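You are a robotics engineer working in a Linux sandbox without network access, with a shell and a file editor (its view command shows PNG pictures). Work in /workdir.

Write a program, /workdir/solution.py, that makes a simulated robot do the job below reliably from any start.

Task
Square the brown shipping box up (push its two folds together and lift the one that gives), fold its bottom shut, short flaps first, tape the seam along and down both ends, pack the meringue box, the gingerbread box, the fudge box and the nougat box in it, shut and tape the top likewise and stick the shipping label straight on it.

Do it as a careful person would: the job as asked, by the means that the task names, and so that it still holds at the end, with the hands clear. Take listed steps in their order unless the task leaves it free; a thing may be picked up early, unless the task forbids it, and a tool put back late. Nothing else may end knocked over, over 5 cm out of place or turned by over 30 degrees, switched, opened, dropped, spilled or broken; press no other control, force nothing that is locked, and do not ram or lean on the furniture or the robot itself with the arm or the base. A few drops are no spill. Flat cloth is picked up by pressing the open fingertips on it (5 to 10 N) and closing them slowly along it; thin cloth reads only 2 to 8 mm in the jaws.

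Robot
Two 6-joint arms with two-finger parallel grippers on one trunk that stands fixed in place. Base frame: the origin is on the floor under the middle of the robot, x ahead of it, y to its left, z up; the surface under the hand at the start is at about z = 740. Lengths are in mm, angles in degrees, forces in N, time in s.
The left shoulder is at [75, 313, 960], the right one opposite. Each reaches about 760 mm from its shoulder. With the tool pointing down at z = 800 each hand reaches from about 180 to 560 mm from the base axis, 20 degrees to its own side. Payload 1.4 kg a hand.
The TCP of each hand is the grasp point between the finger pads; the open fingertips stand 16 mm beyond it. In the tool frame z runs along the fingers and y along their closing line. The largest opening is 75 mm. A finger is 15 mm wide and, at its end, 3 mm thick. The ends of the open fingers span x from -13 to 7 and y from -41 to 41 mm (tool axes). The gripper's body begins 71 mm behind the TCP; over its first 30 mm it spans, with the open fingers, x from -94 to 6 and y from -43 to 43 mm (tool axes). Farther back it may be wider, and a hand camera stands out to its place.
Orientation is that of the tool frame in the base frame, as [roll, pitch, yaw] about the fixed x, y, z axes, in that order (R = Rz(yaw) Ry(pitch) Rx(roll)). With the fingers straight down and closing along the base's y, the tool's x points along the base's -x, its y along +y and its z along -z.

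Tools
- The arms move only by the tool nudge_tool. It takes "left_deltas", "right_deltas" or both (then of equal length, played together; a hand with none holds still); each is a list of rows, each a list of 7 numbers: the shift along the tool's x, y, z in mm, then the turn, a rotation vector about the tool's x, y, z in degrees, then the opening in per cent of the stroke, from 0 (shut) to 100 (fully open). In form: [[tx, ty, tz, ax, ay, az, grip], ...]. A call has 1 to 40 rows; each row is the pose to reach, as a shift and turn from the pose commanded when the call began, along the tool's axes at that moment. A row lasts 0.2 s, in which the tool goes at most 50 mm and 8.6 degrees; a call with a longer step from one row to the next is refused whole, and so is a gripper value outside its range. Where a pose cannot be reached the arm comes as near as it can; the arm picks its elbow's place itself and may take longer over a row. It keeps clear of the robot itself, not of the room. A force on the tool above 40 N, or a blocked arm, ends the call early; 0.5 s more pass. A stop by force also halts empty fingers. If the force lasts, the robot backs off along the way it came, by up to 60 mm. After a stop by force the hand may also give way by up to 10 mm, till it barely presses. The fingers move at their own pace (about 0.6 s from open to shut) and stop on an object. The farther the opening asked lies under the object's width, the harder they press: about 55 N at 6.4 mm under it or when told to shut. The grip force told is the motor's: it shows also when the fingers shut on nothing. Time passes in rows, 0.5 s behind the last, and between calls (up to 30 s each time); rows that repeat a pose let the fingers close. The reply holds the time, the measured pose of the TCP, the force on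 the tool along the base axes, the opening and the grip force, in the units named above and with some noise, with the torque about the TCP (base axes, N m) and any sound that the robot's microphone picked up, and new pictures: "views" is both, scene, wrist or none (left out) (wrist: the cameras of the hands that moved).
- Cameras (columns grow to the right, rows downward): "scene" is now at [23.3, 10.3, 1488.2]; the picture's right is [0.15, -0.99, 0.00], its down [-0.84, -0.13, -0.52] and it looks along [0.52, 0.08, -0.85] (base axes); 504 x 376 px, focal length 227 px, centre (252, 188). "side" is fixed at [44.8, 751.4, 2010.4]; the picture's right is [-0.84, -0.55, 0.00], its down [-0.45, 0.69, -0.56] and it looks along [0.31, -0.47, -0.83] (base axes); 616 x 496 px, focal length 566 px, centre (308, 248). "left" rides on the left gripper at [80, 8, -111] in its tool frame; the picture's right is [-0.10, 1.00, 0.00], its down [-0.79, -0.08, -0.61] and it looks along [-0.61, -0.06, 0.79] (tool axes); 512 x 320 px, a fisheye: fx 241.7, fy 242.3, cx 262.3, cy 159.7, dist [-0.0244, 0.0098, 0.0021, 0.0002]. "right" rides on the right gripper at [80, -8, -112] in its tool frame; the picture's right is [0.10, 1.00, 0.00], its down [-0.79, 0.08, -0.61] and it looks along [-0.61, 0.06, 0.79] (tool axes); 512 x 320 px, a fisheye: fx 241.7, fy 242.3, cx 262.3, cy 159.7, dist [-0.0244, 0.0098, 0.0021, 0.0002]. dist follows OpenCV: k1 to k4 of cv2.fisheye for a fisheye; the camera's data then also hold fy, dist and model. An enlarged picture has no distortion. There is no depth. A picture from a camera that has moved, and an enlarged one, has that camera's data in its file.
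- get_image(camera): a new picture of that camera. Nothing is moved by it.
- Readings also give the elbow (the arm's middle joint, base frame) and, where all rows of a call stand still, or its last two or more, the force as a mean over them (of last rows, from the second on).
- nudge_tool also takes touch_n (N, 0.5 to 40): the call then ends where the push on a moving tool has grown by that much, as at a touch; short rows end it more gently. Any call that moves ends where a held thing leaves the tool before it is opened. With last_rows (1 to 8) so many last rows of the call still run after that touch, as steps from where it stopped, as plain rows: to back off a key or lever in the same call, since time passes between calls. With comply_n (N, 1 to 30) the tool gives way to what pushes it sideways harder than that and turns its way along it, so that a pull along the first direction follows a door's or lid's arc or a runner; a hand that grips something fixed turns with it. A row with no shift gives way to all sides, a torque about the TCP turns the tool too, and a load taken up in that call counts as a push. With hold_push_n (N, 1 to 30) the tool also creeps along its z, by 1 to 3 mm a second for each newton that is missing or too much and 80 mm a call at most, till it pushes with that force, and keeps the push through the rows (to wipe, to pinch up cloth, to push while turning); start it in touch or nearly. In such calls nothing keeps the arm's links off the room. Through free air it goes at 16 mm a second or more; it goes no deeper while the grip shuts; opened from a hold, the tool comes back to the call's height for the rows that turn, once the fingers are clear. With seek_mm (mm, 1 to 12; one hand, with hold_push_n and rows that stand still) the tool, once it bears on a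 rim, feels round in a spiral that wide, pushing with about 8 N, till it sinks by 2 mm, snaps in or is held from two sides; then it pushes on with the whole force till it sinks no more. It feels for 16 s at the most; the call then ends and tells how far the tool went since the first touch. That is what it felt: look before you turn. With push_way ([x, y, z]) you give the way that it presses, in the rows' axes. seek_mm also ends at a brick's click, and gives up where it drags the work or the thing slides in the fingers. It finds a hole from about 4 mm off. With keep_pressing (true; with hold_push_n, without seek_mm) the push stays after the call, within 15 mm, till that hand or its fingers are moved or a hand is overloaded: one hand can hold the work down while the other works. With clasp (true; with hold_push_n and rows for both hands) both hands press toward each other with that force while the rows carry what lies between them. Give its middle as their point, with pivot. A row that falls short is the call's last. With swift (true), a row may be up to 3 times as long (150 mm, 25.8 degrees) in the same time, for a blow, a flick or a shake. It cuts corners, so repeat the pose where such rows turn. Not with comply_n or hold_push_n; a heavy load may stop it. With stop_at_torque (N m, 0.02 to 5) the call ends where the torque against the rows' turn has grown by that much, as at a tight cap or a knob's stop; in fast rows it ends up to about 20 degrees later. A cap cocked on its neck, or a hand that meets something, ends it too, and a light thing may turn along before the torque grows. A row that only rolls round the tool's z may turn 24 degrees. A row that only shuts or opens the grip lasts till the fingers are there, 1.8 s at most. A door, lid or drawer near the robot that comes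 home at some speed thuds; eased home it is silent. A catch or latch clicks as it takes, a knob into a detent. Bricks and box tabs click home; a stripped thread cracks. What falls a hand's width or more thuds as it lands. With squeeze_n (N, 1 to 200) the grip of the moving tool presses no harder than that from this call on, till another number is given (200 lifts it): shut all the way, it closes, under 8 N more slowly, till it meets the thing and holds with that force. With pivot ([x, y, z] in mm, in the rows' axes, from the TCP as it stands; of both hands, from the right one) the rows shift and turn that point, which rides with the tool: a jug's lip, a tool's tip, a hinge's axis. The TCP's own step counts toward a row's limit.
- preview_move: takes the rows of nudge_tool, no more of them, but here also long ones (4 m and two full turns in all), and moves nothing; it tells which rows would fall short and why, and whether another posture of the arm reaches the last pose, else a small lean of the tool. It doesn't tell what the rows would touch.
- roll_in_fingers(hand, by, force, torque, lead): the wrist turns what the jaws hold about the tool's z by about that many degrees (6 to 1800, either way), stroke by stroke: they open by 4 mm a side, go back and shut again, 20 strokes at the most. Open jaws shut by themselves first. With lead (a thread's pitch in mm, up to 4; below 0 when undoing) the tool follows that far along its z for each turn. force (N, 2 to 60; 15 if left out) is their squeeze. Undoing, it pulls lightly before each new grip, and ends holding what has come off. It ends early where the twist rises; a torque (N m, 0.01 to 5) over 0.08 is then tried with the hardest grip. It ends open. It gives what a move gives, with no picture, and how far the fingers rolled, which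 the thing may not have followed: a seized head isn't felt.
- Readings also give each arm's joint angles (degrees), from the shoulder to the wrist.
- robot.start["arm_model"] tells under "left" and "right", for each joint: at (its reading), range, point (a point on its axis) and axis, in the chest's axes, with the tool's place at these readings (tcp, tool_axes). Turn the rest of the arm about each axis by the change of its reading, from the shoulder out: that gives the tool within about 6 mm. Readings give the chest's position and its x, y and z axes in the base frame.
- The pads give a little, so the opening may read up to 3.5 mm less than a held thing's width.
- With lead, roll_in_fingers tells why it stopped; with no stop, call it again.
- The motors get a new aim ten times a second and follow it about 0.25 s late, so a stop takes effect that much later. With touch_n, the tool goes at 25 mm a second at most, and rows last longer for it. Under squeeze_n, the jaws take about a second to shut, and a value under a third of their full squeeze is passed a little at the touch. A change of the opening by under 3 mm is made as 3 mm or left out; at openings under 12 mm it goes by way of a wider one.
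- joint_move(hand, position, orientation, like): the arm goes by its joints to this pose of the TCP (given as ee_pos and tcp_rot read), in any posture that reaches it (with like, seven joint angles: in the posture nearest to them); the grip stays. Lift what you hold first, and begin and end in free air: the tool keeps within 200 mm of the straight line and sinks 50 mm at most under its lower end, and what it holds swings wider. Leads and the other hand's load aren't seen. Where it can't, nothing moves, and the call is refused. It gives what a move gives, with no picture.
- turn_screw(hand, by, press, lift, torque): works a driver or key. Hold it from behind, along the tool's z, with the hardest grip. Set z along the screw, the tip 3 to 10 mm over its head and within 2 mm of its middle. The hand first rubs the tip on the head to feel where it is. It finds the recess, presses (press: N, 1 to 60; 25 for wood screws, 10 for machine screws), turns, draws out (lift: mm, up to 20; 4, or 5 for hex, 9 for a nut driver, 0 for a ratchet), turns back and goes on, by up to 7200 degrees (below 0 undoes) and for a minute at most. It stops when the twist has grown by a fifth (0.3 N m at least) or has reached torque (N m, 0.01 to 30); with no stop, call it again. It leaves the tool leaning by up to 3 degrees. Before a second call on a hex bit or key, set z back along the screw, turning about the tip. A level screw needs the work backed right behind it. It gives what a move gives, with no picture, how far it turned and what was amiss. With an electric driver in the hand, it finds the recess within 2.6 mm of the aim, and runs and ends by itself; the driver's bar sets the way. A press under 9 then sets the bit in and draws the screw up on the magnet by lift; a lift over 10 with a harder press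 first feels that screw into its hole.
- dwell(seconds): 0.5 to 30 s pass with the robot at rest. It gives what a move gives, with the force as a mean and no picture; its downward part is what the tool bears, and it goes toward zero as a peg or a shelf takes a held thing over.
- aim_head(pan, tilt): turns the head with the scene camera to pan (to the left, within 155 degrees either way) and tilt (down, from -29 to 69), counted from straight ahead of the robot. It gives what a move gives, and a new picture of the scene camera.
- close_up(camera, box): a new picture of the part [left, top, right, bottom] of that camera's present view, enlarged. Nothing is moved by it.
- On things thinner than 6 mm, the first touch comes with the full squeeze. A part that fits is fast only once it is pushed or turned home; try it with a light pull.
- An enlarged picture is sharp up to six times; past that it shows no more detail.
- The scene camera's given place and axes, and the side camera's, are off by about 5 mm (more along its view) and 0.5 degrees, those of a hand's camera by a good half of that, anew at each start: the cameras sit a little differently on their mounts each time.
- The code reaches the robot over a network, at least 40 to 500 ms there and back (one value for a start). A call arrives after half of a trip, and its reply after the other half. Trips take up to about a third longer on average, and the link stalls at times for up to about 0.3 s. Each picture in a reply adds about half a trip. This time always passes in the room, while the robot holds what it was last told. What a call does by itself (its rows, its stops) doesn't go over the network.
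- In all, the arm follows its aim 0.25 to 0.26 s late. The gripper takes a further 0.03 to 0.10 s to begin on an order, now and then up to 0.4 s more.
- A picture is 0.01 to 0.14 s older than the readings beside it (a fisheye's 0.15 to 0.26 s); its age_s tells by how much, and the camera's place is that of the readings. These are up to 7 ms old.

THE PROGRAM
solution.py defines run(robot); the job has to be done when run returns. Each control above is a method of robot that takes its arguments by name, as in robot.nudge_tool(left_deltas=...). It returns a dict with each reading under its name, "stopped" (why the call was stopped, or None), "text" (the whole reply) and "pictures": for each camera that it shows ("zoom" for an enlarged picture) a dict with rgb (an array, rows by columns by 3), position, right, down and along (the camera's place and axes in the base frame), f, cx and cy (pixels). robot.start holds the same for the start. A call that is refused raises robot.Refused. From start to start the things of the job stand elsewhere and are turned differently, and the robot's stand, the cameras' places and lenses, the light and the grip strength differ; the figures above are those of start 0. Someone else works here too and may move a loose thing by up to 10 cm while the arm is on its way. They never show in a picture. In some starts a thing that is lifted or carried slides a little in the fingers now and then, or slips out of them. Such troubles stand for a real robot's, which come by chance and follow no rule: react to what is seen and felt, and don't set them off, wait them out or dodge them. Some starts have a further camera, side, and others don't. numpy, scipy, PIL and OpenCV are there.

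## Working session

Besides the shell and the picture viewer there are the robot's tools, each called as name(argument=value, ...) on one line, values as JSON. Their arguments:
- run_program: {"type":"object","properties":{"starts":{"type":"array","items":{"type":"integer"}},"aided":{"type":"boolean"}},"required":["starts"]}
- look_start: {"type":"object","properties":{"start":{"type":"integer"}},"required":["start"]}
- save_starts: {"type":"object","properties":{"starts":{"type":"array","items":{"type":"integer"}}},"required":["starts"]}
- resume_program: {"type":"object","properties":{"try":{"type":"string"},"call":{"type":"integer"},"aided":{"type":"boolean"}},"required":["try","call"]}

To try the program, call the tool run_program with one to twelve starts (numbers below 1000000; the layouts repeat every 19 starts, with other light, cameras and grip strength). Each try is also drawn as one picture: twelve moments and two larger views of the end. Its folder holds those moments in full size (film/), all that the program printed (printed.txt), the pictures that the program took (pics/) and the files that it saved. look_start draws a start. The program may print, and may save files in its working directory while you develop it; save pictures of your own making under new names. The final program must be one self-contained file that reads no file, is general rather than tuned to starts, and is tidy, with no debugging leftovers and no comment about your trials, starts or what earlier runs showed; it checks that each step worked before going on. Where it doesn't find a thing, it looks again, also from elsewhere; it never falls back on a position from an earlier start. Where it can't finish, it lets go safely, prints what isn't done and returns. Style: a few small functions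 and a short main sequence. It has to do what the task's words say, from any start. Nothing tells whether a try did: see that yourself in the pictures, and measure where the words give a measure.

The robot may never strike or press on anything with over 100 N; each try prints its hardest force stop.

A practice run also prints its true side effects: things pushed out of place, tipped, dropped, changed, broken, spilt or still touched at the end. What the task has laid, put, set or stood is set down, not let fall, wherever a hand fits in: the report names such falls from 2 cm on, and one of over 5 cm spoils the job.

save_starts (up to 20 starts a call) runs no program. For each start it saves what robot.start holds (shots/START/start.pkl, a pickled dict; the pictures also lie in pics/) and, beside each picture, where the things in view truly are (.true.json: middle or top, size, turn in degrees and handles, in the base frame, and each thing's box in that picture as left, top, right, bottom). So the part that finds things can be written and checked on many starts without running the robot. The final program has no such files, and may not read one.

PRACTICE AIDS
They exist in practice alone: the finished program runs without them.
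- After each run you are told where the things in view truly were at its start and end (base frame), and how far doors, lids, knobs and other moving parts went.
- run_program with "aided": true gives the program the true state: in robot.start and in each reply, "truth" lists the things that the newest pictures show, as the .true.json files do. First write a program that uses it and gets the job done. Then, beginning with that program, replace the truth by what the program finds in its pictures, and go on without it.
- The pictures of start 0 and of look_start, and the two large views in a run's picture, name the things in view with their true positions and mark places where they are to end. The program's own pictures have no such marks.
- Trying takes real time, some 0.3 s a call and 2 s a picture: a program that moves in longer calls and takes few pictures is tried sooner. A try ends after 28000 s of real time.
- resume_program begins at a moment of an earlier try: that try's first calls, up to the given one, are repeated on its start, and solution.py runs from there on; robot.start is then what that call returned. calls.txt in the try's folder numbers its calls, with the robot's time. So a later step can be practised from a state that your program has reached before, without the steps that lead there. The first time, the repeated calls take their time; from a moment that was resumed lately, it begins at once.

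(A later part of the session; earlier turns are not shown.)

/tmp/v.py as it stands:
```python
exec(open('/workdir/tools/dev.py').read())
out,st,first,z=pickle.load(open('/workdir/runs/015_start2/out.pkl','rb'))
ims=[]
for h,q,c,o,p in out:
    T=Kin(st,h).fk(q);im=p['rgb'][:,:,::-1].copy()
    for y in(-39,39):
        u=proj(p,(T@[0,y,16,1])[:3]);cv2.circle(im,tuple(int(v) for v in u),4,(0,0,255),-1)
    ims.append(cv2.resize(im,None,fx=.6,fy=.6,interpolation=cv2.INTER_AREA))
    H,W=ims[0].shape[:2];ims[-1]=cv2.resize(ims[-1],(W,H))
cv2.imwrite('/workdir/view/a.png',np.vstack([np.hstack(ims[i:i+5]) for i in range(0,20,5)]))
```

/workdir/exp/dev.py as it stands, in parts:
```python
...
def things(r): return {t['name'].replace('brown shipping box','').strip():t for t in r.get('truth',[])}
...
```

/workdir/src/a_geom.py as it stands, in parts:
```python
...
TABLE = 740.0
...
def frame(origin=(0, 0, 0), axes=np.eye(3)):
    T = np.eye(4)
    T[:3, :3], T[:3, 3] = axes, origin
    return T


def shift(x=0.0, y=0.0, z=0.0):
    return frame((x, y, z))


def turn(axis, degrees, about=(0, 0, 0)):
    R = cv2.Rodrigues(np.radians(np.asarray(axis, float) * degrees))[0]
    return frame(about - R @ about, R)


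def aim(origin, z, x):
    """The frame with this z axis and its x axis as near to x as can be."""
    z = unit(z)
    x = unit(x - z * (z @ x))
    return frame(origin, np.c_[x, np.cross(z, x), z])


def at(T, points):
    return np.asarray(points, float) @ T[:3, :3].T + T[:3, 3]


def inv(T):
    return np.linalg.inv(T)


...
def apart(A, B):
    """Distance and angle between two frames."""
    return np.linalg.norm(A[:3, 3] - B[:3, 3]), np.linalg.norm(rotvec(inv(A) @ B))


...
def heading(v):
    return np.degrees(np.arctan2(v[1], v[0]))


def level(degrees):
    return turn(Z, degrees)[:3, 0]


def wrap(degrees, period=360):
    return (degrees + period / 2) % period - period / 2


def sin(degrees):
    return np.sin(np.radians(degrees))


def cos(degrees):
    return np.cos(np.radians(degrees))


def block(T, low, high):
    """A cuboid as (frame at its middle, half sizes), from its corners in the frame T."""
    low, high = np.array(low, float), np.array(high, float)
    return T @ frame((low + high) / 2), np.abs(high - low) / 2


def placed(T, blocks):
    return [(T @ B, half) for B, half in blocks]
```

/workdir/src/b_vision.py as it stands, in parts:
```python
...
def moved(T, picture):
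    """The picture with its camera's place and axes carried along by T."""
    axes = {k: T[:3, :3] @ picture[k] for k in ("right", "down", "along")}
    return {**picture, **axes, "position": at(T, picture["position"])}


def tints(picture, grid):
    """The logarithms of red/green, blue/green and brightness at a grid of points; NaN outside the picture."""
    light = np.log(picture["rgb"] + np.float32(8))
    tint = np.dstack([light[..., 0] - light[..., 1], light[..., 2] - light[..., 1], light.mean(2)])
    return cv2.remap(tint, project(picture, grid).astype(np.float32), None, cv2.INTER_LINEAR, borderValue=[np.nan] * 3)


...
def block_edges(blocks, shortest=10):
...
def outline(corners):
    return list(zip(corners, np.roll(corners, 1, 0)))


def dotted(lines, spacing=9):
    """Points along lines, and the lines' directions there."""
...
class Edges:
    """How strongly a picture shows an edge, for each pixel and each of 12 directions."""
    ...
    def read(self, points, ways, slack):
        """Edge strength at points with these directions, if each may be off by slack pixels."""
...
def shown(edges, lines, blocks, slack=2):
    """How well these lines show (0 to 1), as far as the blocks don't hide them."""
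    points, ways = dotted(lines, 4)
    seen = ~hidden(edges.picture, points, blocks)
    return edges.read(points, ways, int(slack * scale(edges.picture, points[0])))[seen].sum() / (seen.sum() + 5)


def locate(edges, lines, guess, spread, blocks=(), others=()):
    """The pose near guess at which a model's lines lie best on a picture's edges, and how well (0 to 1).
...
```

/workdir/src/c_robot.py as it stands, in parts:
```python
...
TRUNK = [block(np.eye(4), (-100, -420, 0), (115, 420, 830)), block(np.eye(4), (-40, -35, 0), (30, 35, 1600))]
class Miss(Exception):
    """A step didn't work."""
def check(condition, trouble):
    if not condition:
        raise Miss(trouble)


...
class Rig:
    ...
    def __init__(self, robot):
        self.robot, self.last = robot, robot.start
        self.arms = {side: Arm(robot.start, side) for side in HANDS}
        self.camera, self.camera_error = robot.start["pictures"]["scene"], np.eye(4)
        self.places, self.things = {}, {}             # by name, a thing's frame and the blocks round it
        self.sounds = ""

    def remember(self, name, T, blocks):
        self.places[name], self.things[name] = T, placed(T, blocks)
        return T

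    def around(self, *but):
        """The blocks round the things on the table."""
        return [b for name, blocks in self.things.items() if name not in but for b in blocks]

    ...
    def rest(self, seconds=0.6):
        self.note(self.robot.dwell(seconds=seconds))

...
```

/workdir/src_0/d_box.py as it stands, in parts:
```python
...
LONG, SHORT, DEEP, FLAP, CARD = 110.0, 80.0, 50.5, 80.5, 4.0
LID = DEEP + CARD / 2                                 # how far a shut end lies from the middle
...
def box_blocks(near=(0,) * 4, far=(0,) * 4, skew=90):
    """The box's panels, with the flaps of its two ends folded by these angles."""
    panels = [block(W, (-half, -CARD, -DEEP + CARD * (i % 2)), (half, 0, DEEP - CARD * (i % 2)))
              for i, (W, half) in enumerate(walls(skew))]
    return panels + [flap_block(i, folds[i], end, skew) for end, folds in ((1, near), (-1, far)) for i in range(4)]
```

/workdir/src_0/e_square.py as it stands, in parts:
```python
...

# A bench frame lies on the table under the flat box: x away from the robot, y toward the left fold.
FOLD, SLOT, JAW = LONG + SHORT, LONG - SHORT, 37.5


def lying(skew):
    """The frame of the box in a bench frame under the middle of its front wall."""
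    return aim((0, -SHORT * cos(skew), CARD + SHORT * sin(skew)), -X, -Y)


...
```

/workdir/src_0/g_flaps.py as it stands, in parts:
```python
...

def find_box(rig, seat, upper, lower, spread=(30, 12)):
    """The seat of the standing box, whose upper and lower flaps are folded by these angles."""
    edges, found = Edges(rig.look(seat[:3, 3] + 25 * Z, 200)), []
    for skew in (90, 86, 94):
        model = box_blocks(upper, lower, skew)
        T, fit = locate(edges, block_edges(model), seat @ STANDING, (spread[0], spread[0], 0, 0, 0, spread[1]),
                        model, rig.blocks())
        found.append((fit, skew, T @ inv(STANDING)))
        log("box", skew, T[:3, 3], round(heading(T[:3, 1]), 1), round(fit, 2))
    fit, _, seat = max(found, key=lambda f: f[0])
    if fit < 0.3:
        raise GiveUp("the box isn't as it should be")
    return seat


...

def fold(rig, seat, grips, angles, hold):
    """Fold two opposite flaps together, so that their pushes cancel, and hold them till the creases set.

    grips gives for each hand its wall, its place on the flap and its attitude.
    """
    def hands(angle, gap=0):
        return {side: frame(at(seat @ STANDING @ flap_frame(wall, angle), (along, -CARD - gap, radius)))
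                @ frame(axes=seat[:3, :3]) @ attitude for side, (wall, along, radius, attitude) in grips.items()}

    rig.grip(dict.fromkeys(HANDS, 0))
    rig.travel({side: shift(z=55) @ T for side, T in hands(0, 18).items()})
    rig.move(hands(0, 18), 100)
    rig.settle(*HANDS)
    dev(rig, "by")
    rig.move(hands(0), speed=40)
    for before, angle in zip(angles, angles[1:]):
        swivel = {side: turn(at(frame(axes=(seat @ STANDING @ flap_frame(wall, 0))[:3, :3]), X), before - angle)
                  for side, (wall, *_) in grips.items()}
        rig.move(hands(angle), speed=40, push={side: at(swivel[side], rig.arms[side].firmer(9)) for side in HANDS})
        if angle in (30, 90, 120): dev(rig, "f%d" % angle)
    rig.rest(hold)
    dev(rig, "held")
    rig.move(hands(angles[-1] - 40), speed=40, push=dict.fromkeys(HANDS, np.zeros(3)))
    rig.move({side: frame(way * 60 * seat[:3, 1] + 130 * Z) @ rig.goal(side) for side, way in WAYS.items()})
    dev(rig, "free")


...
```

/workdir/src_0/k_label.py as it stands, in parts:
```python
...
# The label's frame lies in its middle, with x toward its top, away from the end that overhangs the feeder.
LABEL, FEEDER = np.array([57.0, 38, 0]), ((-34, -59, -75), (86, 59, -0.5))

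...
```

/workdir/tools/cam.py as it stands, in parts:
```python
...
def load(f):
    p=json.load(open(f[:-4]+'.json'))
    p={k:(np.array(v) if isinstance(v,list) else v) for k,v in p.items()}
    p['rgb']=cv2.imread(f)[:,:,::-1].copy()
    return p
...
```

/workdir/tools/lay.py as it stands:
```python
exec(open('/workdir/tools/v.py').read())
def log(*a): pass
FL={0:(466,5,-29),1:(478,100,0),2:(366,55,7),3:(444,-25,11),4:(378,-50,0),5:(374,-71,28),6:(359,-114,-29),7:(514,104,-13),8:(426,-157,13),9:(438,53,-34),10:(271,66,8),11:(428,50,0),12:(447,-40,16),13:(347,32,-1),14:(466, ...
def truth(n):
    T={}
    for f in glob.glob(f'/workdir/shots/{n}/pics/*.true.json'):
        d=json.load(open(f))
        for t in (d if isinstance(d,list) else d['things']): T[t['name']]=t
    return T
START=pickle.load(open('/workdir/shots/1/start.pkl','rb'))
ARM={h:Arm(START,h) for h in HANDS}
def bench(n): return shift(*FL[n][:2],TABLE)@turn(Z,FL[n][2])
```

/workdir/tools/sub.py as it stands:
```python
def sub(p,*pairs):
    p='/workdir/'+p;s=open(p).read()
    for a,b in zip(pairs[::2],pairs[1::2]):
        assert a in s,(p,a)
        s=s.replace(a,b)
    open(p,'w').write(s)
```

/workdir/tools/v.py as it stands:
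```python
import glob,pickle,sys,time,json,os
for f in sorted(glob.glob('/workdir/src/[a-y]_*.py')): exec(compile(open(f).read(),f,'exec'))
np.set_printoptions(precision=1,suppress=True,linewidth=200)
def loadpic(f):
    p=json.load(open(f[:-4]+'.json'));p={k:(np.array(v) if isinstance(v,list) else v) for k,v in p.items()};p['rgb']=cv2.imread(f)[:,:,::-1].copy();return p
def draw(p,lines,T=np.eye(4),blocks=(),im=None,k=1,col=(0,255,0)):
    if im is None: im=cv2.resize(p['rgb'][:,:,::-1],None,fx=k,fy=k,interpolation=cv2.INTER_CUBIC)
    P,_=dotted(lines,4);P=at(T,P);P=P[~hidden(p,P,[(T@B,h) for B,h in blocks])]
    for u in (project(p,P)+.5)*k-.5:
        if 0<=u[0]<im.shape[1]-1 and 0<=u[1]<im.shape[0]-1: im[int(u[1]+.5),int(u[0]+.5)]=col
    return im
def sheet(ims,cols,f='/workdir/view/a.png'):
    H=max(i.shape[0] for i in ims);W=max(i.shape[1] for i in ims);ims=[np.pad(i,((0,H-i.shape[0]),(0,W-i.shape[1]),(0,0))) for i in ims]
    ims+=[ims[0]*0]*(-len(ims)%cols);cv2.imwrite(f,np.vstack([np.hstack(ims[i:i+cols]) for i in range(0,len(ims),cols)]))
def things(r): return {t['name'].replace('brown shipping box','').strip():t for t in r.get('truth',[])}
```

```bash
cd /workdir; ls -d runs/* | tail -10; for d in $(ls -d runs/* | tail -10); do stat -c '%w %y' $d/log.txt $d/out.pkl | cut -c12-19,48-55 | tr '\n' ' '; echo; done
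```

```text
runs/085_start114
runs/085_start115
runs/085_start116
runs/085_start117
runs/085_start118
runs/085_start119
runs/085_start120
runs/085_start121
runs/085_start122
runs/085_start123
13:40:1813:40:18 13:40:2513:40:25 
13:40:0313:40:03 13:40:1013:40:10 
13:40:2213:40:22 13:40:2913:40:29 
13:40:0313:40:03 13:40:1213:40:12 
13:40:0313:40:03 13:40:1213:40:12 
13:40:3913:40:39 13:40:4413:40:44 
13:40:2213:40:22 13:40:3013:40:30 
13:40:0213:40:02 13:40:0813:40:08 
13:40:2113:40:21 13:40:2913:40:29 
13:40:3513:40:35 13:40:4113:40:41 
```

```bash
cd /workdir && python3 - <<'E'
exec(open('tools/lay.py').read())
ims=[]
for n in (114,116,118,120,122):
    s,r,z,w,q=pickle.load(open(f'runs/085_start{n}/out.pkl','rb'))
    ims+=[cv2.resize(a['rgb'][:,:,::-1],(378,282),interpolation=cv2.INTER_AREA) for a in z]+[cv2.resize(a['rgb'][:,:,::-1],(378,236),interpolation=cv2.INTER_AREA) for a in w.values()]
    print(w['left']['rgb'].shape,w['left']['f'])
sheet(ims,5)
E
```

```text
(512, 512, 3) 190.4
(512, 512, 3) 186.9
(512, 512, 3) 186.4
(512, 512, 3) 186.9
(512, 512, 3) 186.0
```

View /workdir/view/a.png

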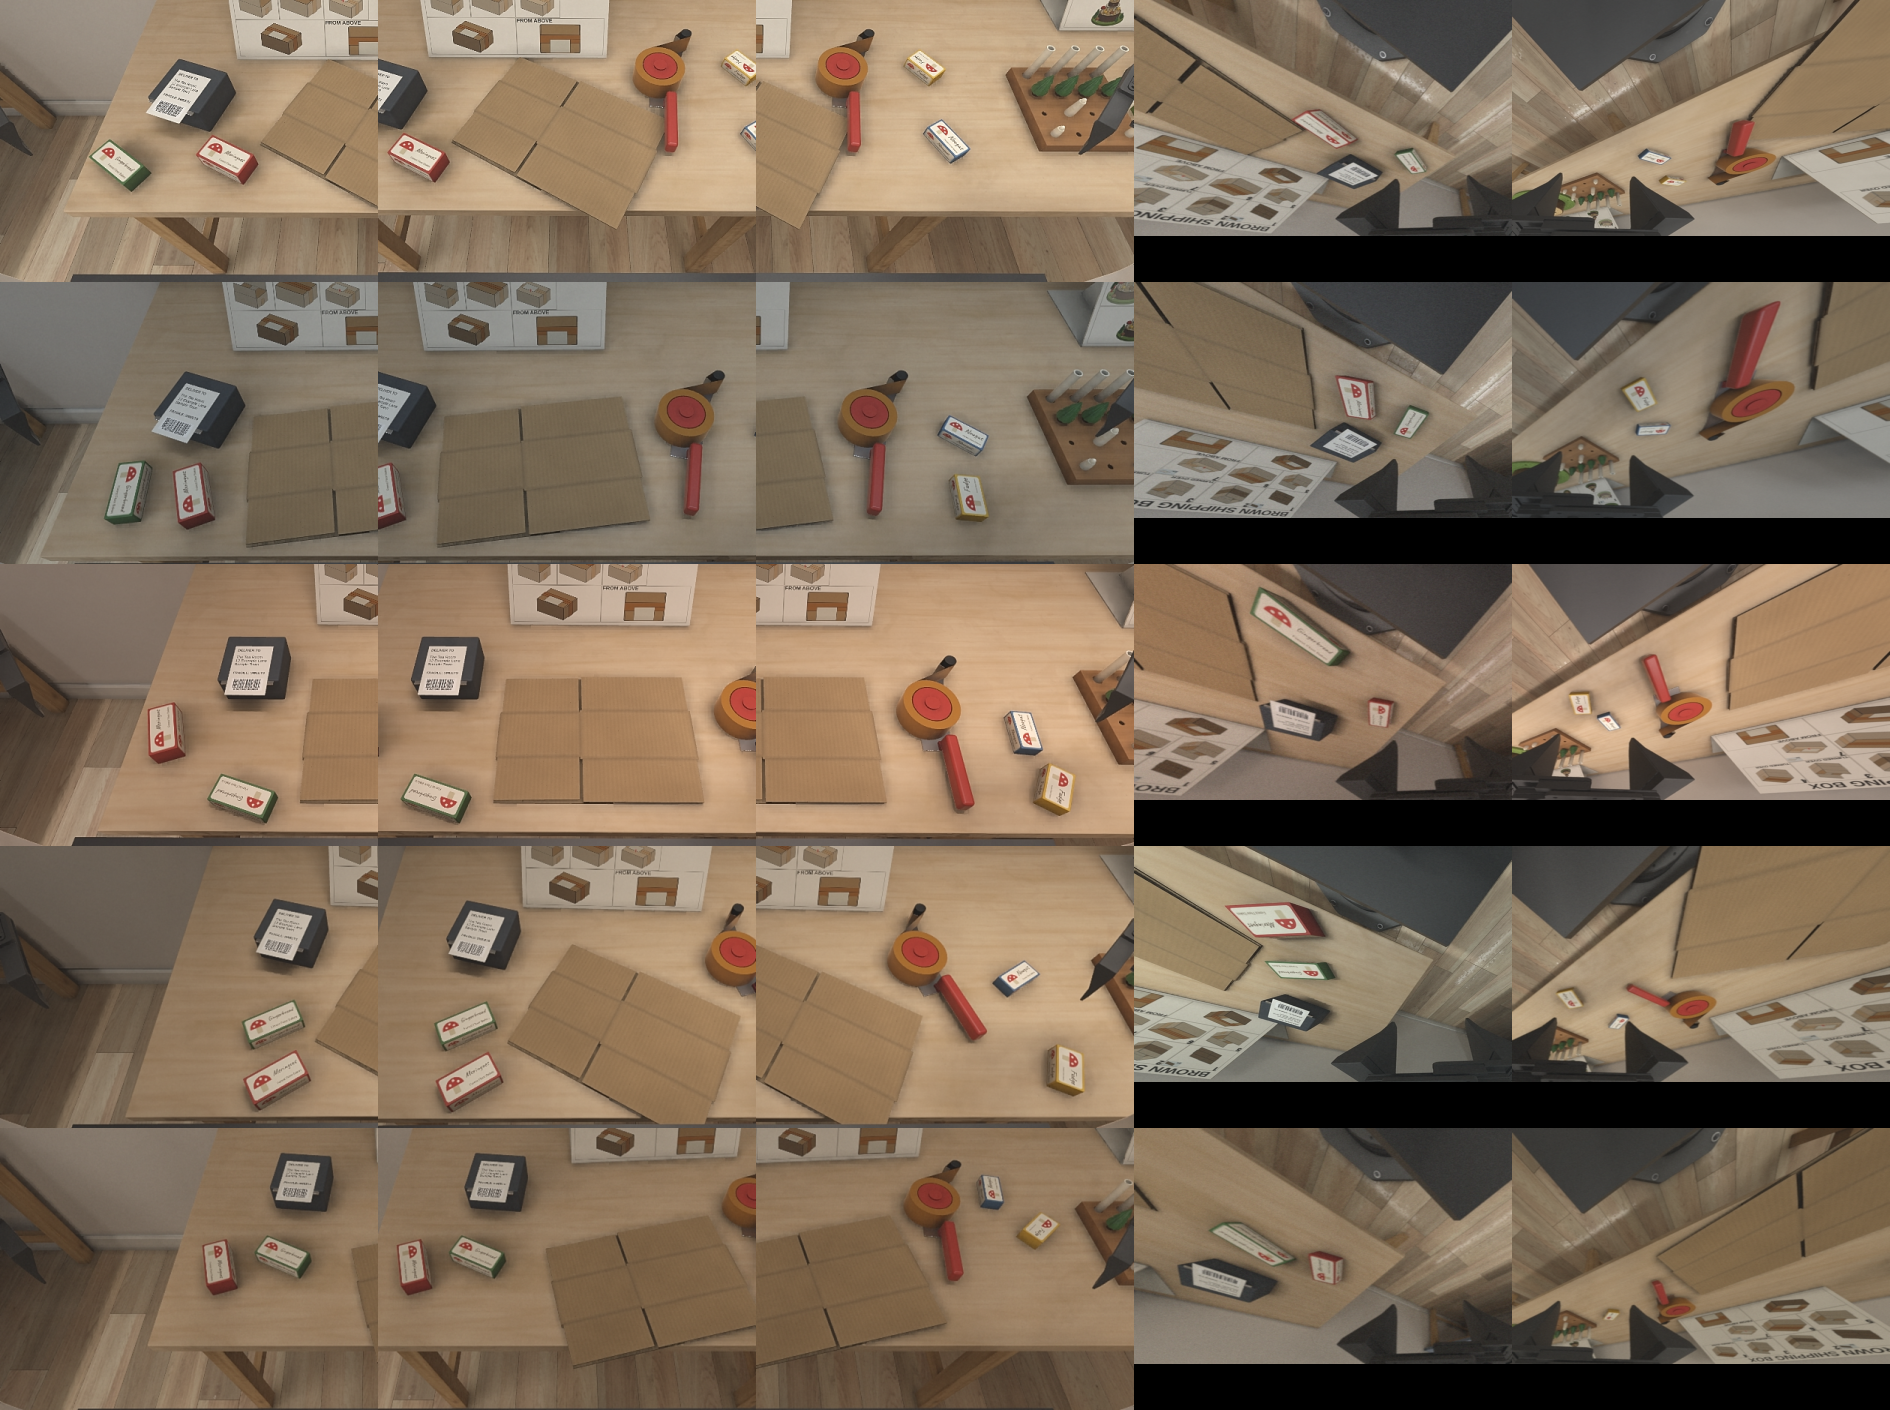

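```bash
cd /workdir
git init -q 2>/dev/null; cat > src/d_a_things.py <<'E'

# ---------------------------------------------------------------- finding things

# A shape has edges, blocks that fill it, patches of colour, and the height of its frame when it lies about.
Shape = namedtuple("Shape", "lines solids patches level")
# Tints as they differ from the table's.
RED, GREEN, YELLOW, BLUE = (0.55, 0.05, -0.55), (-0.26, -0.1, -0.6), (0.17, -0.42, -0.35), (-0.26, 0.32, -0.55)
WHITE, DARK = (-0.13, 0.18, 0.35), (-0.14, 0.19, -0.95)

GUN, LABEL = "tape gun", "shipping label"
# For each sweet box its size, its colour, and how far to the side of the seam it is packed.
SWEETS = {"meringue box": ((100, 50, 42), RED), "gingerbread box": ((105, 48, 34), GREEN),
          "fudge box": ((75, 45, 30), YELLOW), "nougat box": ((80, 40, 28), BLUE)}
# The gun's frame lies in the middle of its handle: x toward the roller, z up as it lies on the table.
ROLL, ROLLER = np.array([121.0, 24, 0]), np.array([229.0, -34, 0])


def oblong(x, y, z=0):
    return outline(np.array([(x, y, z), (-x, y, z), (-x, -y, z), (x, -y, z)], float))


def ring(middle, radius, count=24):
    return outline(np.array([middle + radius * level(360 * i / count) for i in range(count)]))


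def sweet_shape(size, colour):
    """A coloured box with a white label; its frame lies under its middle."""
    x, y, z = np.multiply(size, (0.5, 0.5, 1))
    solid = [block(np.eye(4), (-x, -y, 0), (x, y, z))]
    return Shape(block_edges(solid), solid, [(colour, oblong(x - 2, y - 2, z)), (WHITE, oblong(x - 12, y - 11, z))], 0)


def gun_shape():
    handle = [block(np.eye(4), (-64, -11, -16), (64, 11, 16))]
    drums = [block(frame(middle) @ turn(Z, angle), (-0.9 * radius, -0.37 * radius, -24), (0.9 * radius, 0.37 * radius, 24))
             for middle, radius in ((ROLL, 54), (ROLLER, 12)) for angle in (0, 45, 90, 135)]
    top = ROLL + 24 * Z
    lines = block_edges(handle) + ring(top, 54) + ring(top, 38) + ring(ROLL - 24 * Z, 54) + ring(ROLLER + 25 * Z, 12, 8)
    return Shape(lines, handle + drums, [(RED, oblong(55, 4, 16)), (RED, ring(top, 28)), (YELLOW, ring(top, 46))], 29)


def label_shape():
    """The label on its feeder; its frame has x toward its top, away from the end that overhangs."""
    rim = [(np.array([-20, y, 0]), np.array([70, y, 0])) for y in (-48, 48)] + [(np.array([66, -40, 0]), np.array([66, 40, 0]))]
    return Shape(oblong(57, 38), [block(np.eye(4), (-34, -59, -75), (86, 59, -0.5))],
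                 [(WHITE, oblong(51, 33)), (DARK, rim)], 75)


SHAPES = {GUN: gun_shape(), LABEL: label_shape(), **{name: sweet_shape(*sweet) for name, sweet in SWEETS.items()}}


def spot(picture, shape):
    """The three level poses at which a shape's patches best match a picture's colours, with how well (0 to 1)."""
    grid = np.stack(np.meshgrid(np.arange(130, 850, 2.0), np.arange(-800, 800, 2.0), TABLE), -1)[:, :, 0]
    usual, layers = np.nanmedian(tints(picture, grid[100:-100:5, 60:260:5]), (0, 1)), []
    for colour, lines in shape.patches:
        points = dotted(lines, 4)[0]
        off = (tints(picture, grid + (shape.level + points[0, 2]) * Z) - usual - colour) / (0.15, 0.15, 0.45)
        layers.append((np.pad(np.nan_to_num(np.exp(-(off ** 2).sum(2) / 2)), 110).astype(np.float32), points))
    rows, columns = grid.shape[:2]
    scores = np.ones((48, rows, columns), np.float32)
    for i, score in enumerate(scores):
        for likeness, points in layers:
            cells = np.rint(at(turn(Z, 7.5 * i), points[::2]) / 2).astype(int) + 110
            score *= sum(likeness[v:v + rows, u:u + columns] for u, v, _ in cells) / len(cells)
    found = []
    for _ in range(3):
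        i, v, u = np.unravel_index(scores.argmax(), scores.shape)
        found.append((frame(grid[v, u] + shape.level * Z) @ turn(Z, 7.5 * i), scores[i, v, u] ** (1 / len(layers))))
        scores[:, max(v - 20, 0):v + 20, max(u - 20, 0):u + 20] = 0
    return found
E
python3 - <<'E'
exec(open('/workdir/tools/lay.py').read())
for n in range(114,124):
    s,r,z,w,q=pickle.load(open(f'/workdir/runs/085_start{n}/out.pkl','rb'))
    T=truth(n%19);T.update({t['name']:t for t in r['truth']});line=''
    for name,sh in SHAPES.items() if 0 else [(k,SHAPES[k]) for k in SHAPES]:
        t=T.get(name,T.get('red '+name));p=z[0] if name[0] in 'smg' else z[2]
        t0=time.time();f=spot(p,sh);dt=time.time()-t0
        c=np.array(t.get('handles',[t['centre']])[0]) if t else np.zeros(3)
        G,fit=locate(Edges(p),sh.lines,f[0][0],(8,8,0,0,0,8),sh.solids)
        d=G[:2,3]-c[:2]
        line+=f"{name[:3]} {f[0][1]:.2f}/{f[1][1]:.2f} e{fit:.2f}({d[0]:.0f},{d[1]:.0f},{wrap(heading(G[:3,0])-(t['yaw'] if t else 0),90):.0f}) "
    print(n,line,'%.1fs'%dt)
E
```

```text
114 tap 0.74/0.34 e0.87(22,4,-0) shi 0.76/0.58 e0.93(13,10,1) mer 0.60/0.39 e0.88(11,9,-0) gin 0.69/0.45 e0.90(11,9,0) fud 0.54/0.26 e0.81(16,3,-2) nou 0.66/0.32 e0.91(10,5,0)  0.2s
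115 tap 0.71/0.31 e0.87(8,1,0) shi 0.81/0.63 e0.95(5,5,0) mer 0.70/0.45 e0.88(3,3,-1) gin 0.73/0.43 e0.89(1,4,-0) fud 0.49/0.27 e0.87(2,-3,1) nou 0.68/0.31 e0.98(-0,-2,-0)  0.2s
116 tap 0.81/0.40 e0.85(7,-1,-0) shi 0.80/0.56 e0.96(-4,-0,1) mer 0.66/0.40 e0.83(-2,-0,-0) gin 0.77/0.48 e0.80(-3,-2,1) fud 0.55/0.28 e0.82(1,-2,-1) nou 0.63/0.27 e0.89(0,-0,0)  0.2s
117 tap 0.81/0.40 e0.79(1,9,1) shi 0.82/0.60 e0.97(-10,-0,0) mer 0.74/0.43 e0.82(-7,1,1) gin 0.70/0.45 e0.82(-9,-2,0) fud 0.57/0.33 e0.83(-4,8,-0) nou 0.66/0.32 e0.96(-7,9,0)  0.2s
118 tap 0.74/0.36 e0.82(13,-1,-0) shi 0.82/0.58 e0.93(12,1,-0) mer 0.65/0.44 e0.85(12,6,0) gin 0.68/0.45 e0.77(7,1,-1) fud 0.55/0.34 e0.85(5,-5,-0) nou 0.64/0.37 e0.90(6,-3,-2)  0.2s
119 tap 0.73/0.38 e0.84(9,8,0) shi 0.84/0.63 e0.95(6,7,-1) mer 0.66/0.48 e0.89(4,10,1) gin 0.76/0.41 e0.87(4,7,0) fud 0.56/0.40 e0.88(3,6,2) nou 0.68/0.36 e0.95(3,6,2)  0.2s
120 tap 0.74/0.33 e0.81(10,6,0) shi 0.80/0.57 e0.94(4,5,0) mer 0.56/0.28 e0.89(2,3,1) gin 0.65/0.39 e0.81(2,4,0) fud 0.52/0.32 e0.83(5,4,-1) nou 0.65/0.33 e0.95(4,4,-0)  0.2s
121 tap 0.72/0.32 e0.82(414,-251,20) shi 0.84/0.61 e0.89(16,7,1) mer 0.62/0.38 e0.85(11,2,1) gin 0.76/0.48 e0.83(12,5,-0) fud 0.49/0.31 e0.94(19,-6,-0) nou 0.69/0.38 e0.89(23,-5,1)  0.2s
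122 tap 0.70/0.33 e0.78(3,-1,0) shi 0.86/0.57 e0.97(-6,-5,-0) mer 0.53/0.34 e0.83(-3,-5,0) gin 0.67/0.43 e0.82(-5,-4,-1) fud 0.43/0.30 e0.91(-5,-1,-0) nou 0.58/0.35 e0.85(-4,-1,-2)  0.2s
123 tap 0.65/0.31 e0.86(420,-226,-4) shi 0.90/0.59 e0.92(12,6,0) mer 0.65/0.36 e0.88(7,6,-0) gin 0.75/0.48 e0.86(7,8,-0) fud 0.57/0.32 e0.84(4,-2,-3) nou 0.65/0.34 e0.95(6,-2,-2)  0.2s
```

```bash
cd /workdir && python3 - <<'E'
exec(open('/workdir/tools/lay.py').read())
for n in range(114,124):
    s,r,z,w,q=pickle.load(open(f'/workdir/runs/085_start{n}/out.pkl','rb'))
    line='';l2=''
    for name,sh in SHAPES.items():
        L=name[0] in 'smg'
        p=z[2] if L else z[0];E=Edges(p)
        best=max((c*locate(E,sh.lines,G,(8,8,0,0,0,8),sh.solids)[1],c) for G,c in spot(p,sh)[:2])
        line+=f"{name[:3]} {best[1]:.2f}x{best[0]/max(best[1],1e-6):.2f} "
        G0=spot(z[0] if L else z[2],sh)[0][0]
        p=w['left' if L else 'right'];G,c=spot(p,sh)[0];G,f=locate(Edges(p),sh.lines,G,(8,8,0,0,0,8),sh.solids)
        l2+=f"{name[:3]} {c:.2f}x{f:.2f} {apart(G,G0)[0]:.0f} "
    B=box_blocks(skew=3);M=shift(y=SHORT)@lying(3);E=Edges(z[1]);t0=time.time()
    res=sorted([locate(E,block_edges(B),shift(x,y,TABLE)@M,(75,0,75,0,42,0),B,TRUNK[:1])[::-1] for x in(300,400,500) for y in(-130,0,130)],key=lambda a:-a[0])
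    F=res[0][1]@inv(M)
    print(n,line,'| wrist',l2,'| flat',(F[:2,3]-FL[n%19][:2]).round(),round(heading(F[:3,0])-FL[n%19][2],1),np.array([a[0] for a in res[:5]])*100,'%.1fs'%(time.time()-t0))
E
```

```text
114 tap 0.09x0.29 shi 0.31x0.46 mer 0.28x0.31 gin 0.26x0.45 fud 0.36x0.34 nou 0.63x0.49  | wrist tap 0.80x0.78 24 shi 0.80x0.87 37 mer 0.50x0.64 41 gin 0.61x0.78 24 fud 0.39x0.77 13 nou 0.56x0.89 15  | flat [8. 8.] -0.1 [47.6 46.9 30.1 27.7 27.1] 5.9s
115 tap 0.09x0.23 shi 0.34x0.41 mer 0.30x0.45 gin 0.32x0.22 fud 0.25x0.35 nou 0.67x0.49  | wrist tap 0.67x0.65 38 shi 0.88x0.96 21 mer 0.66x0.80 16 gin 0.77x0.80 14 fud 0.47x0.81 34 nou 0.65x0.89 23  | flat [-1.  1.] -0.2 [50.5 49.7 35.1 33.8 31.7] 5.5s
116 tap 0.07x0.21 shi 0.34x0.48 mer 0.30x0.47 gin 0.28x0.27 fud 0.31x0.62 nou 0.63x0.36  | wrist tap 0.78x0.69 40 shi 0.88x0.94 20 mer 0.58x0.83 23 gin 0.68x0.87 17 fud 0.47x0.90 17 nou 0.51x0.79 32  | flat [-4. -1.] -0.2 [49.2 49.1 49.  49.  25.7] 4.1s
117 tap 0.09x0.21 shi 0.34x0.31 mer 0.29x0.37 gin 0.31x0.46 fud 0.27x0.47 nou 0.61x0.46  | wrist tap 0.76x0.85 57 shi 0.86x0.97 6 mer 0.69x0.90 5 gin 0.71x0.77 7 fud 0.39x0.85 51 nou 0.47x0.86 54  | flat [-8.  3.] 0.1 [45.7 45.2 31.1 30.2 28. ] 5.4s
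118 tap 0.07x0.23 shi 0.31x0.42 mer 0.28x0.41 gin 0.28x0.31 fud 0.26x0.37 nou 0.61x0.53  | wrist tap 0.70x0.84 2 shi 0.81x0.88 21 mer 0.43x0.79 18 gin 0.68x0.67 15 fud 0.40x0.87 14 nou 0.55x0.90 13  | flat [ 5. -2.] -0.0 [47.7 47.3 47.3 47.3 30.6] 5.0s
119 tap 0.08x0.22 shi 0.32x0.36 mer 0.30x0.38 gin 0.27x0.40 fud 0.15x0.48 nou 0.59x0.47  | wrist tap 0.72x0.87 30 shi 0.90x0.97 11 mer 0.65x0.84 18 gin 0.80x0.84 9 fud 0.42x0.85 17 nou 0.51x0.79 15  | flat [1. 7.] -0.5 [47.4 47.1 46.3 46.  27.9] 6.4s
120 tap 0.05x0.22 shi 0.37x0.30 mer 0.32x0.43 gin 0.27x0.45 fud 0.17x0.28 nou 0.61x0.45  | wrist tap 0.70x0.82 19 shi 0.84x0.86 68 mer 0.62x0.70 57 gin 0.74x0.65 60 fud 0.37x0.81 33 nou 0.46x0.88 16  | flat [2. 5.] 0.2 [45.  45.  29.9 29.8 29.5] 6.0s
121 tap 0.09x0.26 shi 0.33x0.46 mer 0.29x0.41 gin 0.26x0.42 fud 0.26x0.37 nou 0.64x0.48  | wrist tap 0.59x0.70 67 shi 0.88x0.73 24 mer 0.44x0.84 7 gin 0.53x0.76 10 fud 0.53x0.82 63 nou 0.61x0.81 71  | flat [14.  3.] 1.2 [45.1 31.3 31.1 30.9 30.4] 5.6s
122 tap 0.08x0.23 shi 0.32x0.38 mer 0.33x0.37 gin 0.26x0.26 fud 0.11x0.45 nou 0.62x0.64  | wrist tap 0.67x0.82 5 shi 0.83x0.95 59 mer 0.44x0.74 20 gin 0.59x0.78 41 fud 0.34x0.66 19 nou 0.35x0.52 493  | flat [-5. -3.] -0.2 [44.  43.5 25.6 24.6 23.9] 6.2s
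123 tap 0.07x0.24 shi 0.41x0.42 mer 0.29x0.46 gin 0.30x0.29 fud 0.28x0.34 nou 0.65x0.70  | wrist tap 0.71x0.78 29 shi 0.87x0.76 40 mer 0.57x0.90 15 gin 0.59x0.81 15 fud 0.44x0.84 19 nou 0.53x0.85 22  | flat [5. 4.] -0.0 [47.4 47.2 47.  46.9 26.2] 5.8s
```

```bash
cd /workdir && python3 - <<'E'
import glob,json
for d in ('046','048','076','077','078','079','080','081'):
    fs=sorted(glob.glob(f'runs/{d}_start1/pics/*.json'));n=0
    out=[]
    for f in fs:
        if f.endswith('true.json'): continue
        p=json.load(open(f))
        if p['position'][2]<1600 and p['position'][2]>1400: out.append(f.split('/')[-1][:3]+':%d'%p['f'])
    print(d,len(fs),' '.join(out[-14:]))
E
ls runs/080_start1/pics | tail -4; cat runs/080_start1/log.txt | tail -8 | cut -c1-200; grep box runs/07[6-9]*/log.txt runs/081*/log.txt | grep -v '|' | cut -c1-100
```

```text
046 9 186:631 187:793 213:583
048 18 228:562 230:562 232:562 234:562 236:562 238:562 240:562 242:562 244:562 247:562 249:562 253:562 255:562 256:695
076 31 326:556 331:556 334:556 335:678 337:836 390:511 400:556 405:556 446:556 466:556 478:556 502:556 528:556 530:1085
077 14 577:507 585:644 588:644 592:644 595:678 626:583 627:744
078 42 779:583 784:583 787:583 790:583 792:583 807:583 814:583 820:583 826:583 831:583 834:583 837:583 839:583 840:719
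079 37 897:583 900:583 908:583 912:583 914:583 927:583 929:583 931:583 939:583 944:583 947:583 948:736 950:836 965:583
080 13 888:583 895:583 897:583 904:583 908:583 910:583 921:583 924:583 926:583 934:583 938:583 941:583 942:736
081 17 100:583 101:583 105:583 107:583 108:583 110:583 111:583 115:511 116:732 117:1167 117:1648 945:836 997:511
941_zoom.json
941_zoom.png
942_zoom.json
942_zoom.png
rightoff | btf=77 ftf=69 ltf=89 rtf=89 | in [417.0, 48.0, 748.0] 102.0 | tips [353.8 119.1 860.6] [403.5  32.8 949.2]
moved | btf=52 ftf=42 ltf=87 rtf=88 | in [446.0, 13.0, 748.0] 156.0 | tips [339.8   3.8 884.2] [400.8  32.3 950.4]
out | btf=52 ftf=40 ltf=87 rtf=88 | in [446.0, 12.0, 748.0] 156.0 | tips [308.7   9.4 971.9] [401.   32.  951.3]
end |  | in [446.0, 12.0, 748.0] 156.0 | tips [258.  475.4 998.1] [ 250.  -491.9  992.3]
box 90 [433.1   8.9 792.5] 65.6 0.61
box 86 [429.6  10.4 792.5] 65.3 0.53
box 94 [432.6   9.3 792.5] 65.3 0.53
MARK long 1648.7
runs/076_start1/log.txt:box 90 [443.1  13.3 871. ] 66.3 0.55
runs/076_start1/log.txt:box 86 [440.5  14.1 871. ] 66.7 0.48
runs/076_start1/log.txt:box 94 [442.5  13.  871. ] 65.3 0.44
runs/077_start1/log.txt:box 90 [444.5  11.5 871. ] 65.5 0.45
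runs/077_start1/log.txt:box 86 [447.8  12.9 871. ] 67.0 0.4
runs/077_start1/log.txt:box 94 [449.7   9.5 871. ] 65.0 0.37
runs/077_start1/log.txt:box 90 [472.5   6.6 795. ] 67.3 0.52
runs/077_start1/log.txt:box 86 [469.4   8.3 795. ] 67.2 0.41
runs/077_start1/log.txt:box 94 [472.2   6.9 795. ] 66.5 0.42
runs/078_start1/log.txt:box 90 [474.    6.6 792.5] 67.2 0.5
runs/078_start1/log.txt:box 86 [470.3   8.  792.5] 67.1 0.4
runs/078_start1/log.txt:box 94 [477.9   4.7 792.5] 67.6 0.42
runs/078_start1/log.txt:box 90 [405.   44.2 792.5] 12.5 0.51
runs/078_start1/log.txt:box 86 [402.6  40.6 792.5] 17.3 0.38
runs/078_start1/log.txt:box 94 [406.   44.5 792.5] 9.6 0.41
runs/078_start1/log.txt:meringue box [ 2.1 -1.   0. ] 0.86659944
runs/078_start1/log.txt:gingerbread box [ 3.1 -0.8  0. ] 0.83290285
runs/078_start1/log.txt:fudge box [-1.7  1.6  0. ] 0.8834931
runs/078_start1/log.txt:nougat box [-0.3  2.   0. ] 0.9690013
runs/078_start1/log.txt:box 90 [403.5  45.  792.5] 12.0 0.5
runs/078_start1/log.txt:box 86 [401.2  41.4 792.5] 16.7 0.41
runs/078_start1/log.txt:box 94 [405.8  46.1 792.5] 8.7 0.42
runs/079_start1/log.txt:box 90 [405.1  44.2 792.5] 12.0 0.58
runs/079_start1/log.txt:box 86 [407.7  44.6 792.5] 15.1 0.41
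runs/079_start1/log.txt:box 94 [407.8  45.5 792.5] 8.3 0.43
runs/079_start1/log.txt:box 90 [467.1  34.2 792.5] 55.2 0.16
runs/079_start1/log.txt:box 86 [473.6  41.9 792.5] 59.7 0.16
runs/079_start1/log.txt:box 94 [464.9  30.3 792.5] 52.3 0.17
runs/079_start1/log.txt:box 90 [450.8  56.7 792.5] 34.0 0.14
runs/079_start1/log.txt:box 86 [440.8  47.1 792.5] 34.3 0.14
runs/079_start1/log.txt:box 94 [451.1  63.1 792.5] 34.2 0.14
runs/081_start1/log.txt:box 90 [433.8   8.9 792.5] 65.6 0.56
runs/081_start1/log.txt:box 86 [437.1   7.2 792.5] 65.6 0.45
runs/081_start1/log.txt:box 94 [437.7   6.8 792.5] 65.6 0.47
```

```bash
cd /workdir && mv src/d_box.py src/d_b_box.py && python3 - <<'E'
exec(open('tools/sub.py').read())
sub('src/d_a_things.py',
'''# For each sweet box its size, its colour, and how far to the side of the seam it is packed.
''','',
'GUN, LABEL = "tape gun", "shipping label"','BOX, GUN, LABEL = "shipping box", "tape gun", "shipping label"',
'''    top = ROLL + 24 * Z
''','''    plate, top = [block(np.eye(4), (150, -36, -29), (225, 0, 20))], ROLL + 24 * Z
''',
'''    return Shape(lines, handle + drums, [(RED, oblong(55, 4, 16)), (RED, ring(top, 28)), (YELLOW, ring(top, 46))], 29)''',
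'''    patches = [(RED, oblong(55, 4, 16)), (RED, ring(top, 28)), (YELLOW, ring(top, 46))]
    return Shape(lines, handle + drums + plate, patches, 29)''',
'SHAPES = {GUN: gun_shape(), LABEL: label_shape(),','SHAPES = {LABEL: label_shape(), GUN: gun_shape(),')
open('src/d_a_things.py','a').write('''

def middle(T, shape):
    """The middle of a shape and a radius that takes it in."""
    ends = at(T, np.reshape(shape.lines, (-1, 3)))
    low, high = ends.min(0), ends.max(0)
    return (low + high) / 2, np.linalg.norm(high - low) / 2


def find(rig, name):
    """Look for a thing round its last place, then all over the table, then from the parked hands."""
    shape = SHAPES[name]
    views = [((450, y, TABLE), 290, side) for y, side in ((380, None), (-400, None), (0, None), (440, "left"), (-440, "right"))]
    if name in rig.places:
        point, radius = middle(rig.places[name], shape)
        views.insert(0, (point, radius + 90, None))
    for point, radius, side in views:
        picture = rig.look(point, radius, side)
        edges, others = Edges(picture), rig.around(name) + ([] if side else rig.blocks())
        for guess, match in spot(picture, shape):
            T, fit = locate(edges, shape.lines, guess, (8, 8, 0, 0, 0, 8), shape.solids, others)
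            if fit > 0.6 and match * fit > 0.27:
                log("found", name, T[:3, 3], round(heading(T[:3, 0]), 1), round(match, 2), round(fit, 2))
                return rig.remember(name, T, shape)
    raise Miss(f"the {name} is nowhere to be seen")


def confirm(rig, name, side=None):
    """With the hands on their way, check from the head or from a hand that a thing is still where it was."""
    place, shape = rig.places[name], rig.shapes[name]
    point, radius = middle(place, shape)
    rig.rest()
    T, fit = locate(Edges(rig.look(point, radius + 30, side)), shape.lines, place, (30, 30, 0, 0, 0, 15), shape.solids,
                    [] if side else rig.blocks())
    far, angle = apart(T, place)
    log("confirm", name, (inv(place) @ T)[:3, 3], round(angle, 1), round(fit, 2))
    check(fit > (0.25 if name == BOX else 0.45) and far < 12 and angle < 7, f"the {name} isn't where it was")
''')
s=open('src/d_b_box.py').read().rstrip()+'''


# A bench frame lies on the table under the lying box: x away from the robot, y toward the left fold.
# A seat is a level frame at the standing box's middle: y along the seam, x away from the robot.
FOLD, SLOT, BRIM = LONG + SHORT, LONG - SHORT, DEEP + FLAP
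OPEN, SHUT, STANDING = (0,) * 4, (90,) * 4, aim((0, 0, 0), Z, -Y)


def box_shape(T, upper=OPEN, lower=OPEN, skew=90):
    solids = placed(T, box_blocks(upper, lower, skew))
    return Shape(block_edges(solids), solids, None, None)


def lying(skew):
    return box_shape(aim((0, SHORT * (1 - cos(skew)), CARD + SHORT * sin(skew)), -X, -Y), skew=skew)


def search(rig, edges, shapes, guess, reach):
    """The shape, by its key, that fits best within reach of the guess, its pose and how well it fits."""
    def fits(key, guess, far, angle):
        shape = shapes[key]
        return (key, *locate(edges, shape.lines, guess, (far, far, 0, 0, 0, angle), shape.solids, rig.blocks()))

    steps = (-reach / 1.5, 0, reach / 1.5) if reach > 60 else (0,)
    found = max((fits(key, guess @ shift(x, y), min(reach, 30 + reach / 4), 6 + reach / 5)
                 for key in shapes for x in steps for y in steps), key=lambda found: found[2])
    log("search", found[0], found[1][:3, 3], round(heading(found[1][:3, 0]), 1), round(found[2], 2))
    return found


def find_lying(rig, skews):
    """The bench frame of the lying box, and which of these angles its walls make."""
    guess = rig.places.get(BOX, shift(400, 0, TABLE))
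    for radius, reach, tried in ((220, 30, skews), (320, 190, (skews[0], *skews[2::2]))):
        edges = Edges(rig.look(at(guess, (0, 0, 30)), radius))
        skew, bench, fit = search(rig, edges, {skew: lying(skew) for skew in tried}, guess, reach)
        if fit > 0.36:
            return rig.remember(BOX, bench, lying(skew)), skew
    raise Miss("the lying box can't be made out")


def flap_angle(rig, edges, seat, wall, upper, lower):
    """How far one of the upper flaps is folded."""
    def seen(angle):
        solids = box_shape(seat @ STANDING, upper[:wall] + (angle,) + upper[wall + 1:], lower).solids
        lines = block_edges(solids[4 + wall:5 + wall])
        return shown(edges, [lines[0], lines[2], *lines[4:]], solids + rig.blocks())

    return max(range(-12, 94, 3), key=seen)


def find_box(rig, upper, lower, flaps=()):
    """The seat of the standing box whose flaps are folded by about these angles, and the true angles of some."""
    seat = rig.places[BOX] @ shift(z=TABLE + (LID if lower == SHUT else BRIM) - rig.places[BOX][2, 3])
    for radius, reach in ((200, 30), (300, 150)):
        edges = Edges(rig.look(at(seat, 25 * Z), radius))
        _, guess, _ = search(rig, edges, {90: box_shape(STANDING, upper, lower)}, seat, reach)
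        seen = tuple(flap_angle(rig, edges, guess, wall, upper, lower) if wall in flaps else upper[wall] for wall in range(4))
        shapes = {skew: box_shape(STANDING, seen, lower, skew) for skew in (90, 86, 94)}
        skew, found, fit = search(rig, edges, shapes, guess, 6)
        log("flaps", seen)
        if fit > 0.36:
            return rig.remember(BOX, found, shapes[skew], [box_room(seen)]), seen
    raise Miss("the standing box can't be made out")


def box_room(upper=OPEN):
    top = DEEP + CARD + FLAP * cos(min(upper))
    return block(np.eye(4), (-SHORT - CARD, -LONG - CARD, -BRIM), (SHORT + CARD, LONG + CARD, top))
'''
open('src/d_b_box.py','w').write(s)
sub('src/c_robot.py',
'''        self.places, self.things = {}, {}             # by name, a thing's frame and the blocks round it
''','''        self.places, self.shapes, self.rooms = {}, {}, {}   # by name, a thing's frame, its shape and the blocks round it
''',
'''    def remember(self, name, T, blocks):
        self.places[name], self.things[name] = T, placed(T, blocks)
''','''    def remember(self, name, T, shape, room=None):
        self.places[name], self.shapes[name], self.rooms[name] = T, shape, placed(T, room or shape.solids)
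''','for name, blocks in self.things.items()','for name, blocks in self.rooms.items()')
sub('src/e_square.py','''# A bench frame lies on the table under the flat box: x away from the robot, y toward the left fold.
FOLD, SLOT, JAW = LONG + SHORT, LONG - SHORT, 37.5


def lying(skew):
    """The frame of the box in a bench frame under the middle of its front wall."""
    return aim((0, -SHORT * cos(skew), CARD + SHORT * sin(skew)), -X, -Y)
''','')
s=open('src/g_flaps.py').read();a=s.index('def find_box');b=s.index('def fold(')
open('src/g_flaps.py','w').write(s[:a]+s[b:])
sub('src/k_label.py','LABEL, FEEDER =','XLABEL, FEEDER =')
sub('src/j_pack.py','SWEETS = {','XSWEETS = {')
E
cat > /tmp/t1.py <<'E'
exec(open('/workdir/tools/lay.py').read())
def log(*a): print('   ',*a)
class Fake(Rig):
    def __init__(s,p): s.p=p;s.places,s.shapes,s.rooms={}, {}, {}
    def look(s,*a): return s.p
    def blocks(s): return TRUNK[:1]
ims=[]
for run,pic,dz,seat,up,lo,fl in (('048','256',0,(465,-7,19),(0,80,0,80),OPEN,(0,1,2,3)),('076','335',0,(445,20,68),(45,88,50,88),OPEN,(0,2)),('077','595',0,(445,15,67),SHUT,OPEN,(0,2)),
   ('077','627',0,(460,15,67),OPEN,SHUT,(0,1,2,3)),('078','840',0,(400,30,15),(0,80,0,80),SHUT,(1,3)),('080','942',0,(440,18,67),SHUT,SHUT,(0,2)),('081','1167',0,(440,18,67),(45,88,50,88),SHUT,(0,2)),('081','1167',0,(440,18,67),SHUT,SHUT,(0,2))):
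    f=glob.glob(f'/workdir/runs/{run}_start1/pics/{pic}_zoom.png')
    if not f: print('no',run,pic,sorted(os.listdir(f'/workdir/runs/{run}_start1/pics'))[:40:2]);continue
    p=loadpic(f[0]);G=pickle.load(open('/workdir/runs/017_start1/state.pkl','rb'))[0];p=moved(G['camera_error'],p)
    g=Fake(p);g.places[BOX]=shift(*seat[:2],0)@turn(Z,seat[2]);print(run,pic);t0=time.time()
    try: S,seen=find_box(g,up,lo,fl);ims.append(draw(p,g.shapes[BOX].lines,S,g.shapes[BOX].solids))
    except Miss as e: print(e);ims.append(p['rgb'][:,:,::-1])
    print('%.1fs'%(time.time()-t0))
sheet(ims,4)
E
python3 /tmp/t1.py
```

```text
048 256
    search 90 [465.8   2.5 871. ] 19.1 0.57
    search 90 [465.8   2.8 871. ] 19.1 0.57
    flaps (0, 81, 0, 81)
2.5s
076 335
    search 90 [443.7  13.1 871. ] 66.2 0.56
    search 90 [444.   13.6 871. ] 66.3 0.59
    flaps (42, 88, 51, 88)
2.0s
077 595
    search 90 [446.7  13.3 871. ] 66.4 0.5
    search 90 [446.9  13.4 871. ] 66.4 0.46
    flaps (-9, 90, 63, 90)
2.1s
077 627
    search 90 [473.8   6.8 792.5] 67.1 0.49
    search 90 [474.    7.1 792.5] 67.3 0.5
    flaps (0, 0, 3, 0)
2.4s
078 840
    search 90 [403.6  44.7 792.5] 11.7 0.4
    search 90 [403.5  45.3 792.5] 12.0 0.52
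    flaps (0, 0, 0, 3)
1.8s
080 942
    search 90 [432.7   8.9 792.5] 65.5 0.46
    search 90 [433.4   9.2 792.5] 65.6 0.63
    flaps (39, 90, 54, 90)
1.6s
no 081 1167 ['1009_zoom.json', '1014_zoom.json', '1028_zoom.json', '1054_zoom.json', '1073_zoom.json', '1083_zoom.json', '1099_zoom.json', '1104_zoom.json', '1118_zoom.json', '1154_zoom.json', '1169_zoom.json', '1170_zoom.json', '1171_zoom.json', '1172_zoom.json', '1173_zoom.json', '945_zoom.json', '997_zoom.json']
no 081 1167 ['1009_zoom.json', '1014_zoom.json', '1028_zoom.json', '1054_zoom.json', '1073_zoom.json', '1083_zoom.json', '1099_zoom.json', '1104_zoom.json', '1118_zoom.json', '1154_zoom.json', '1169_zoom.json', '1170_zoom.json', '1171_zoom.json', '1172_zoom.json', '1173_zoom.json', '945_zoom.json', '997_zoom.json']
```

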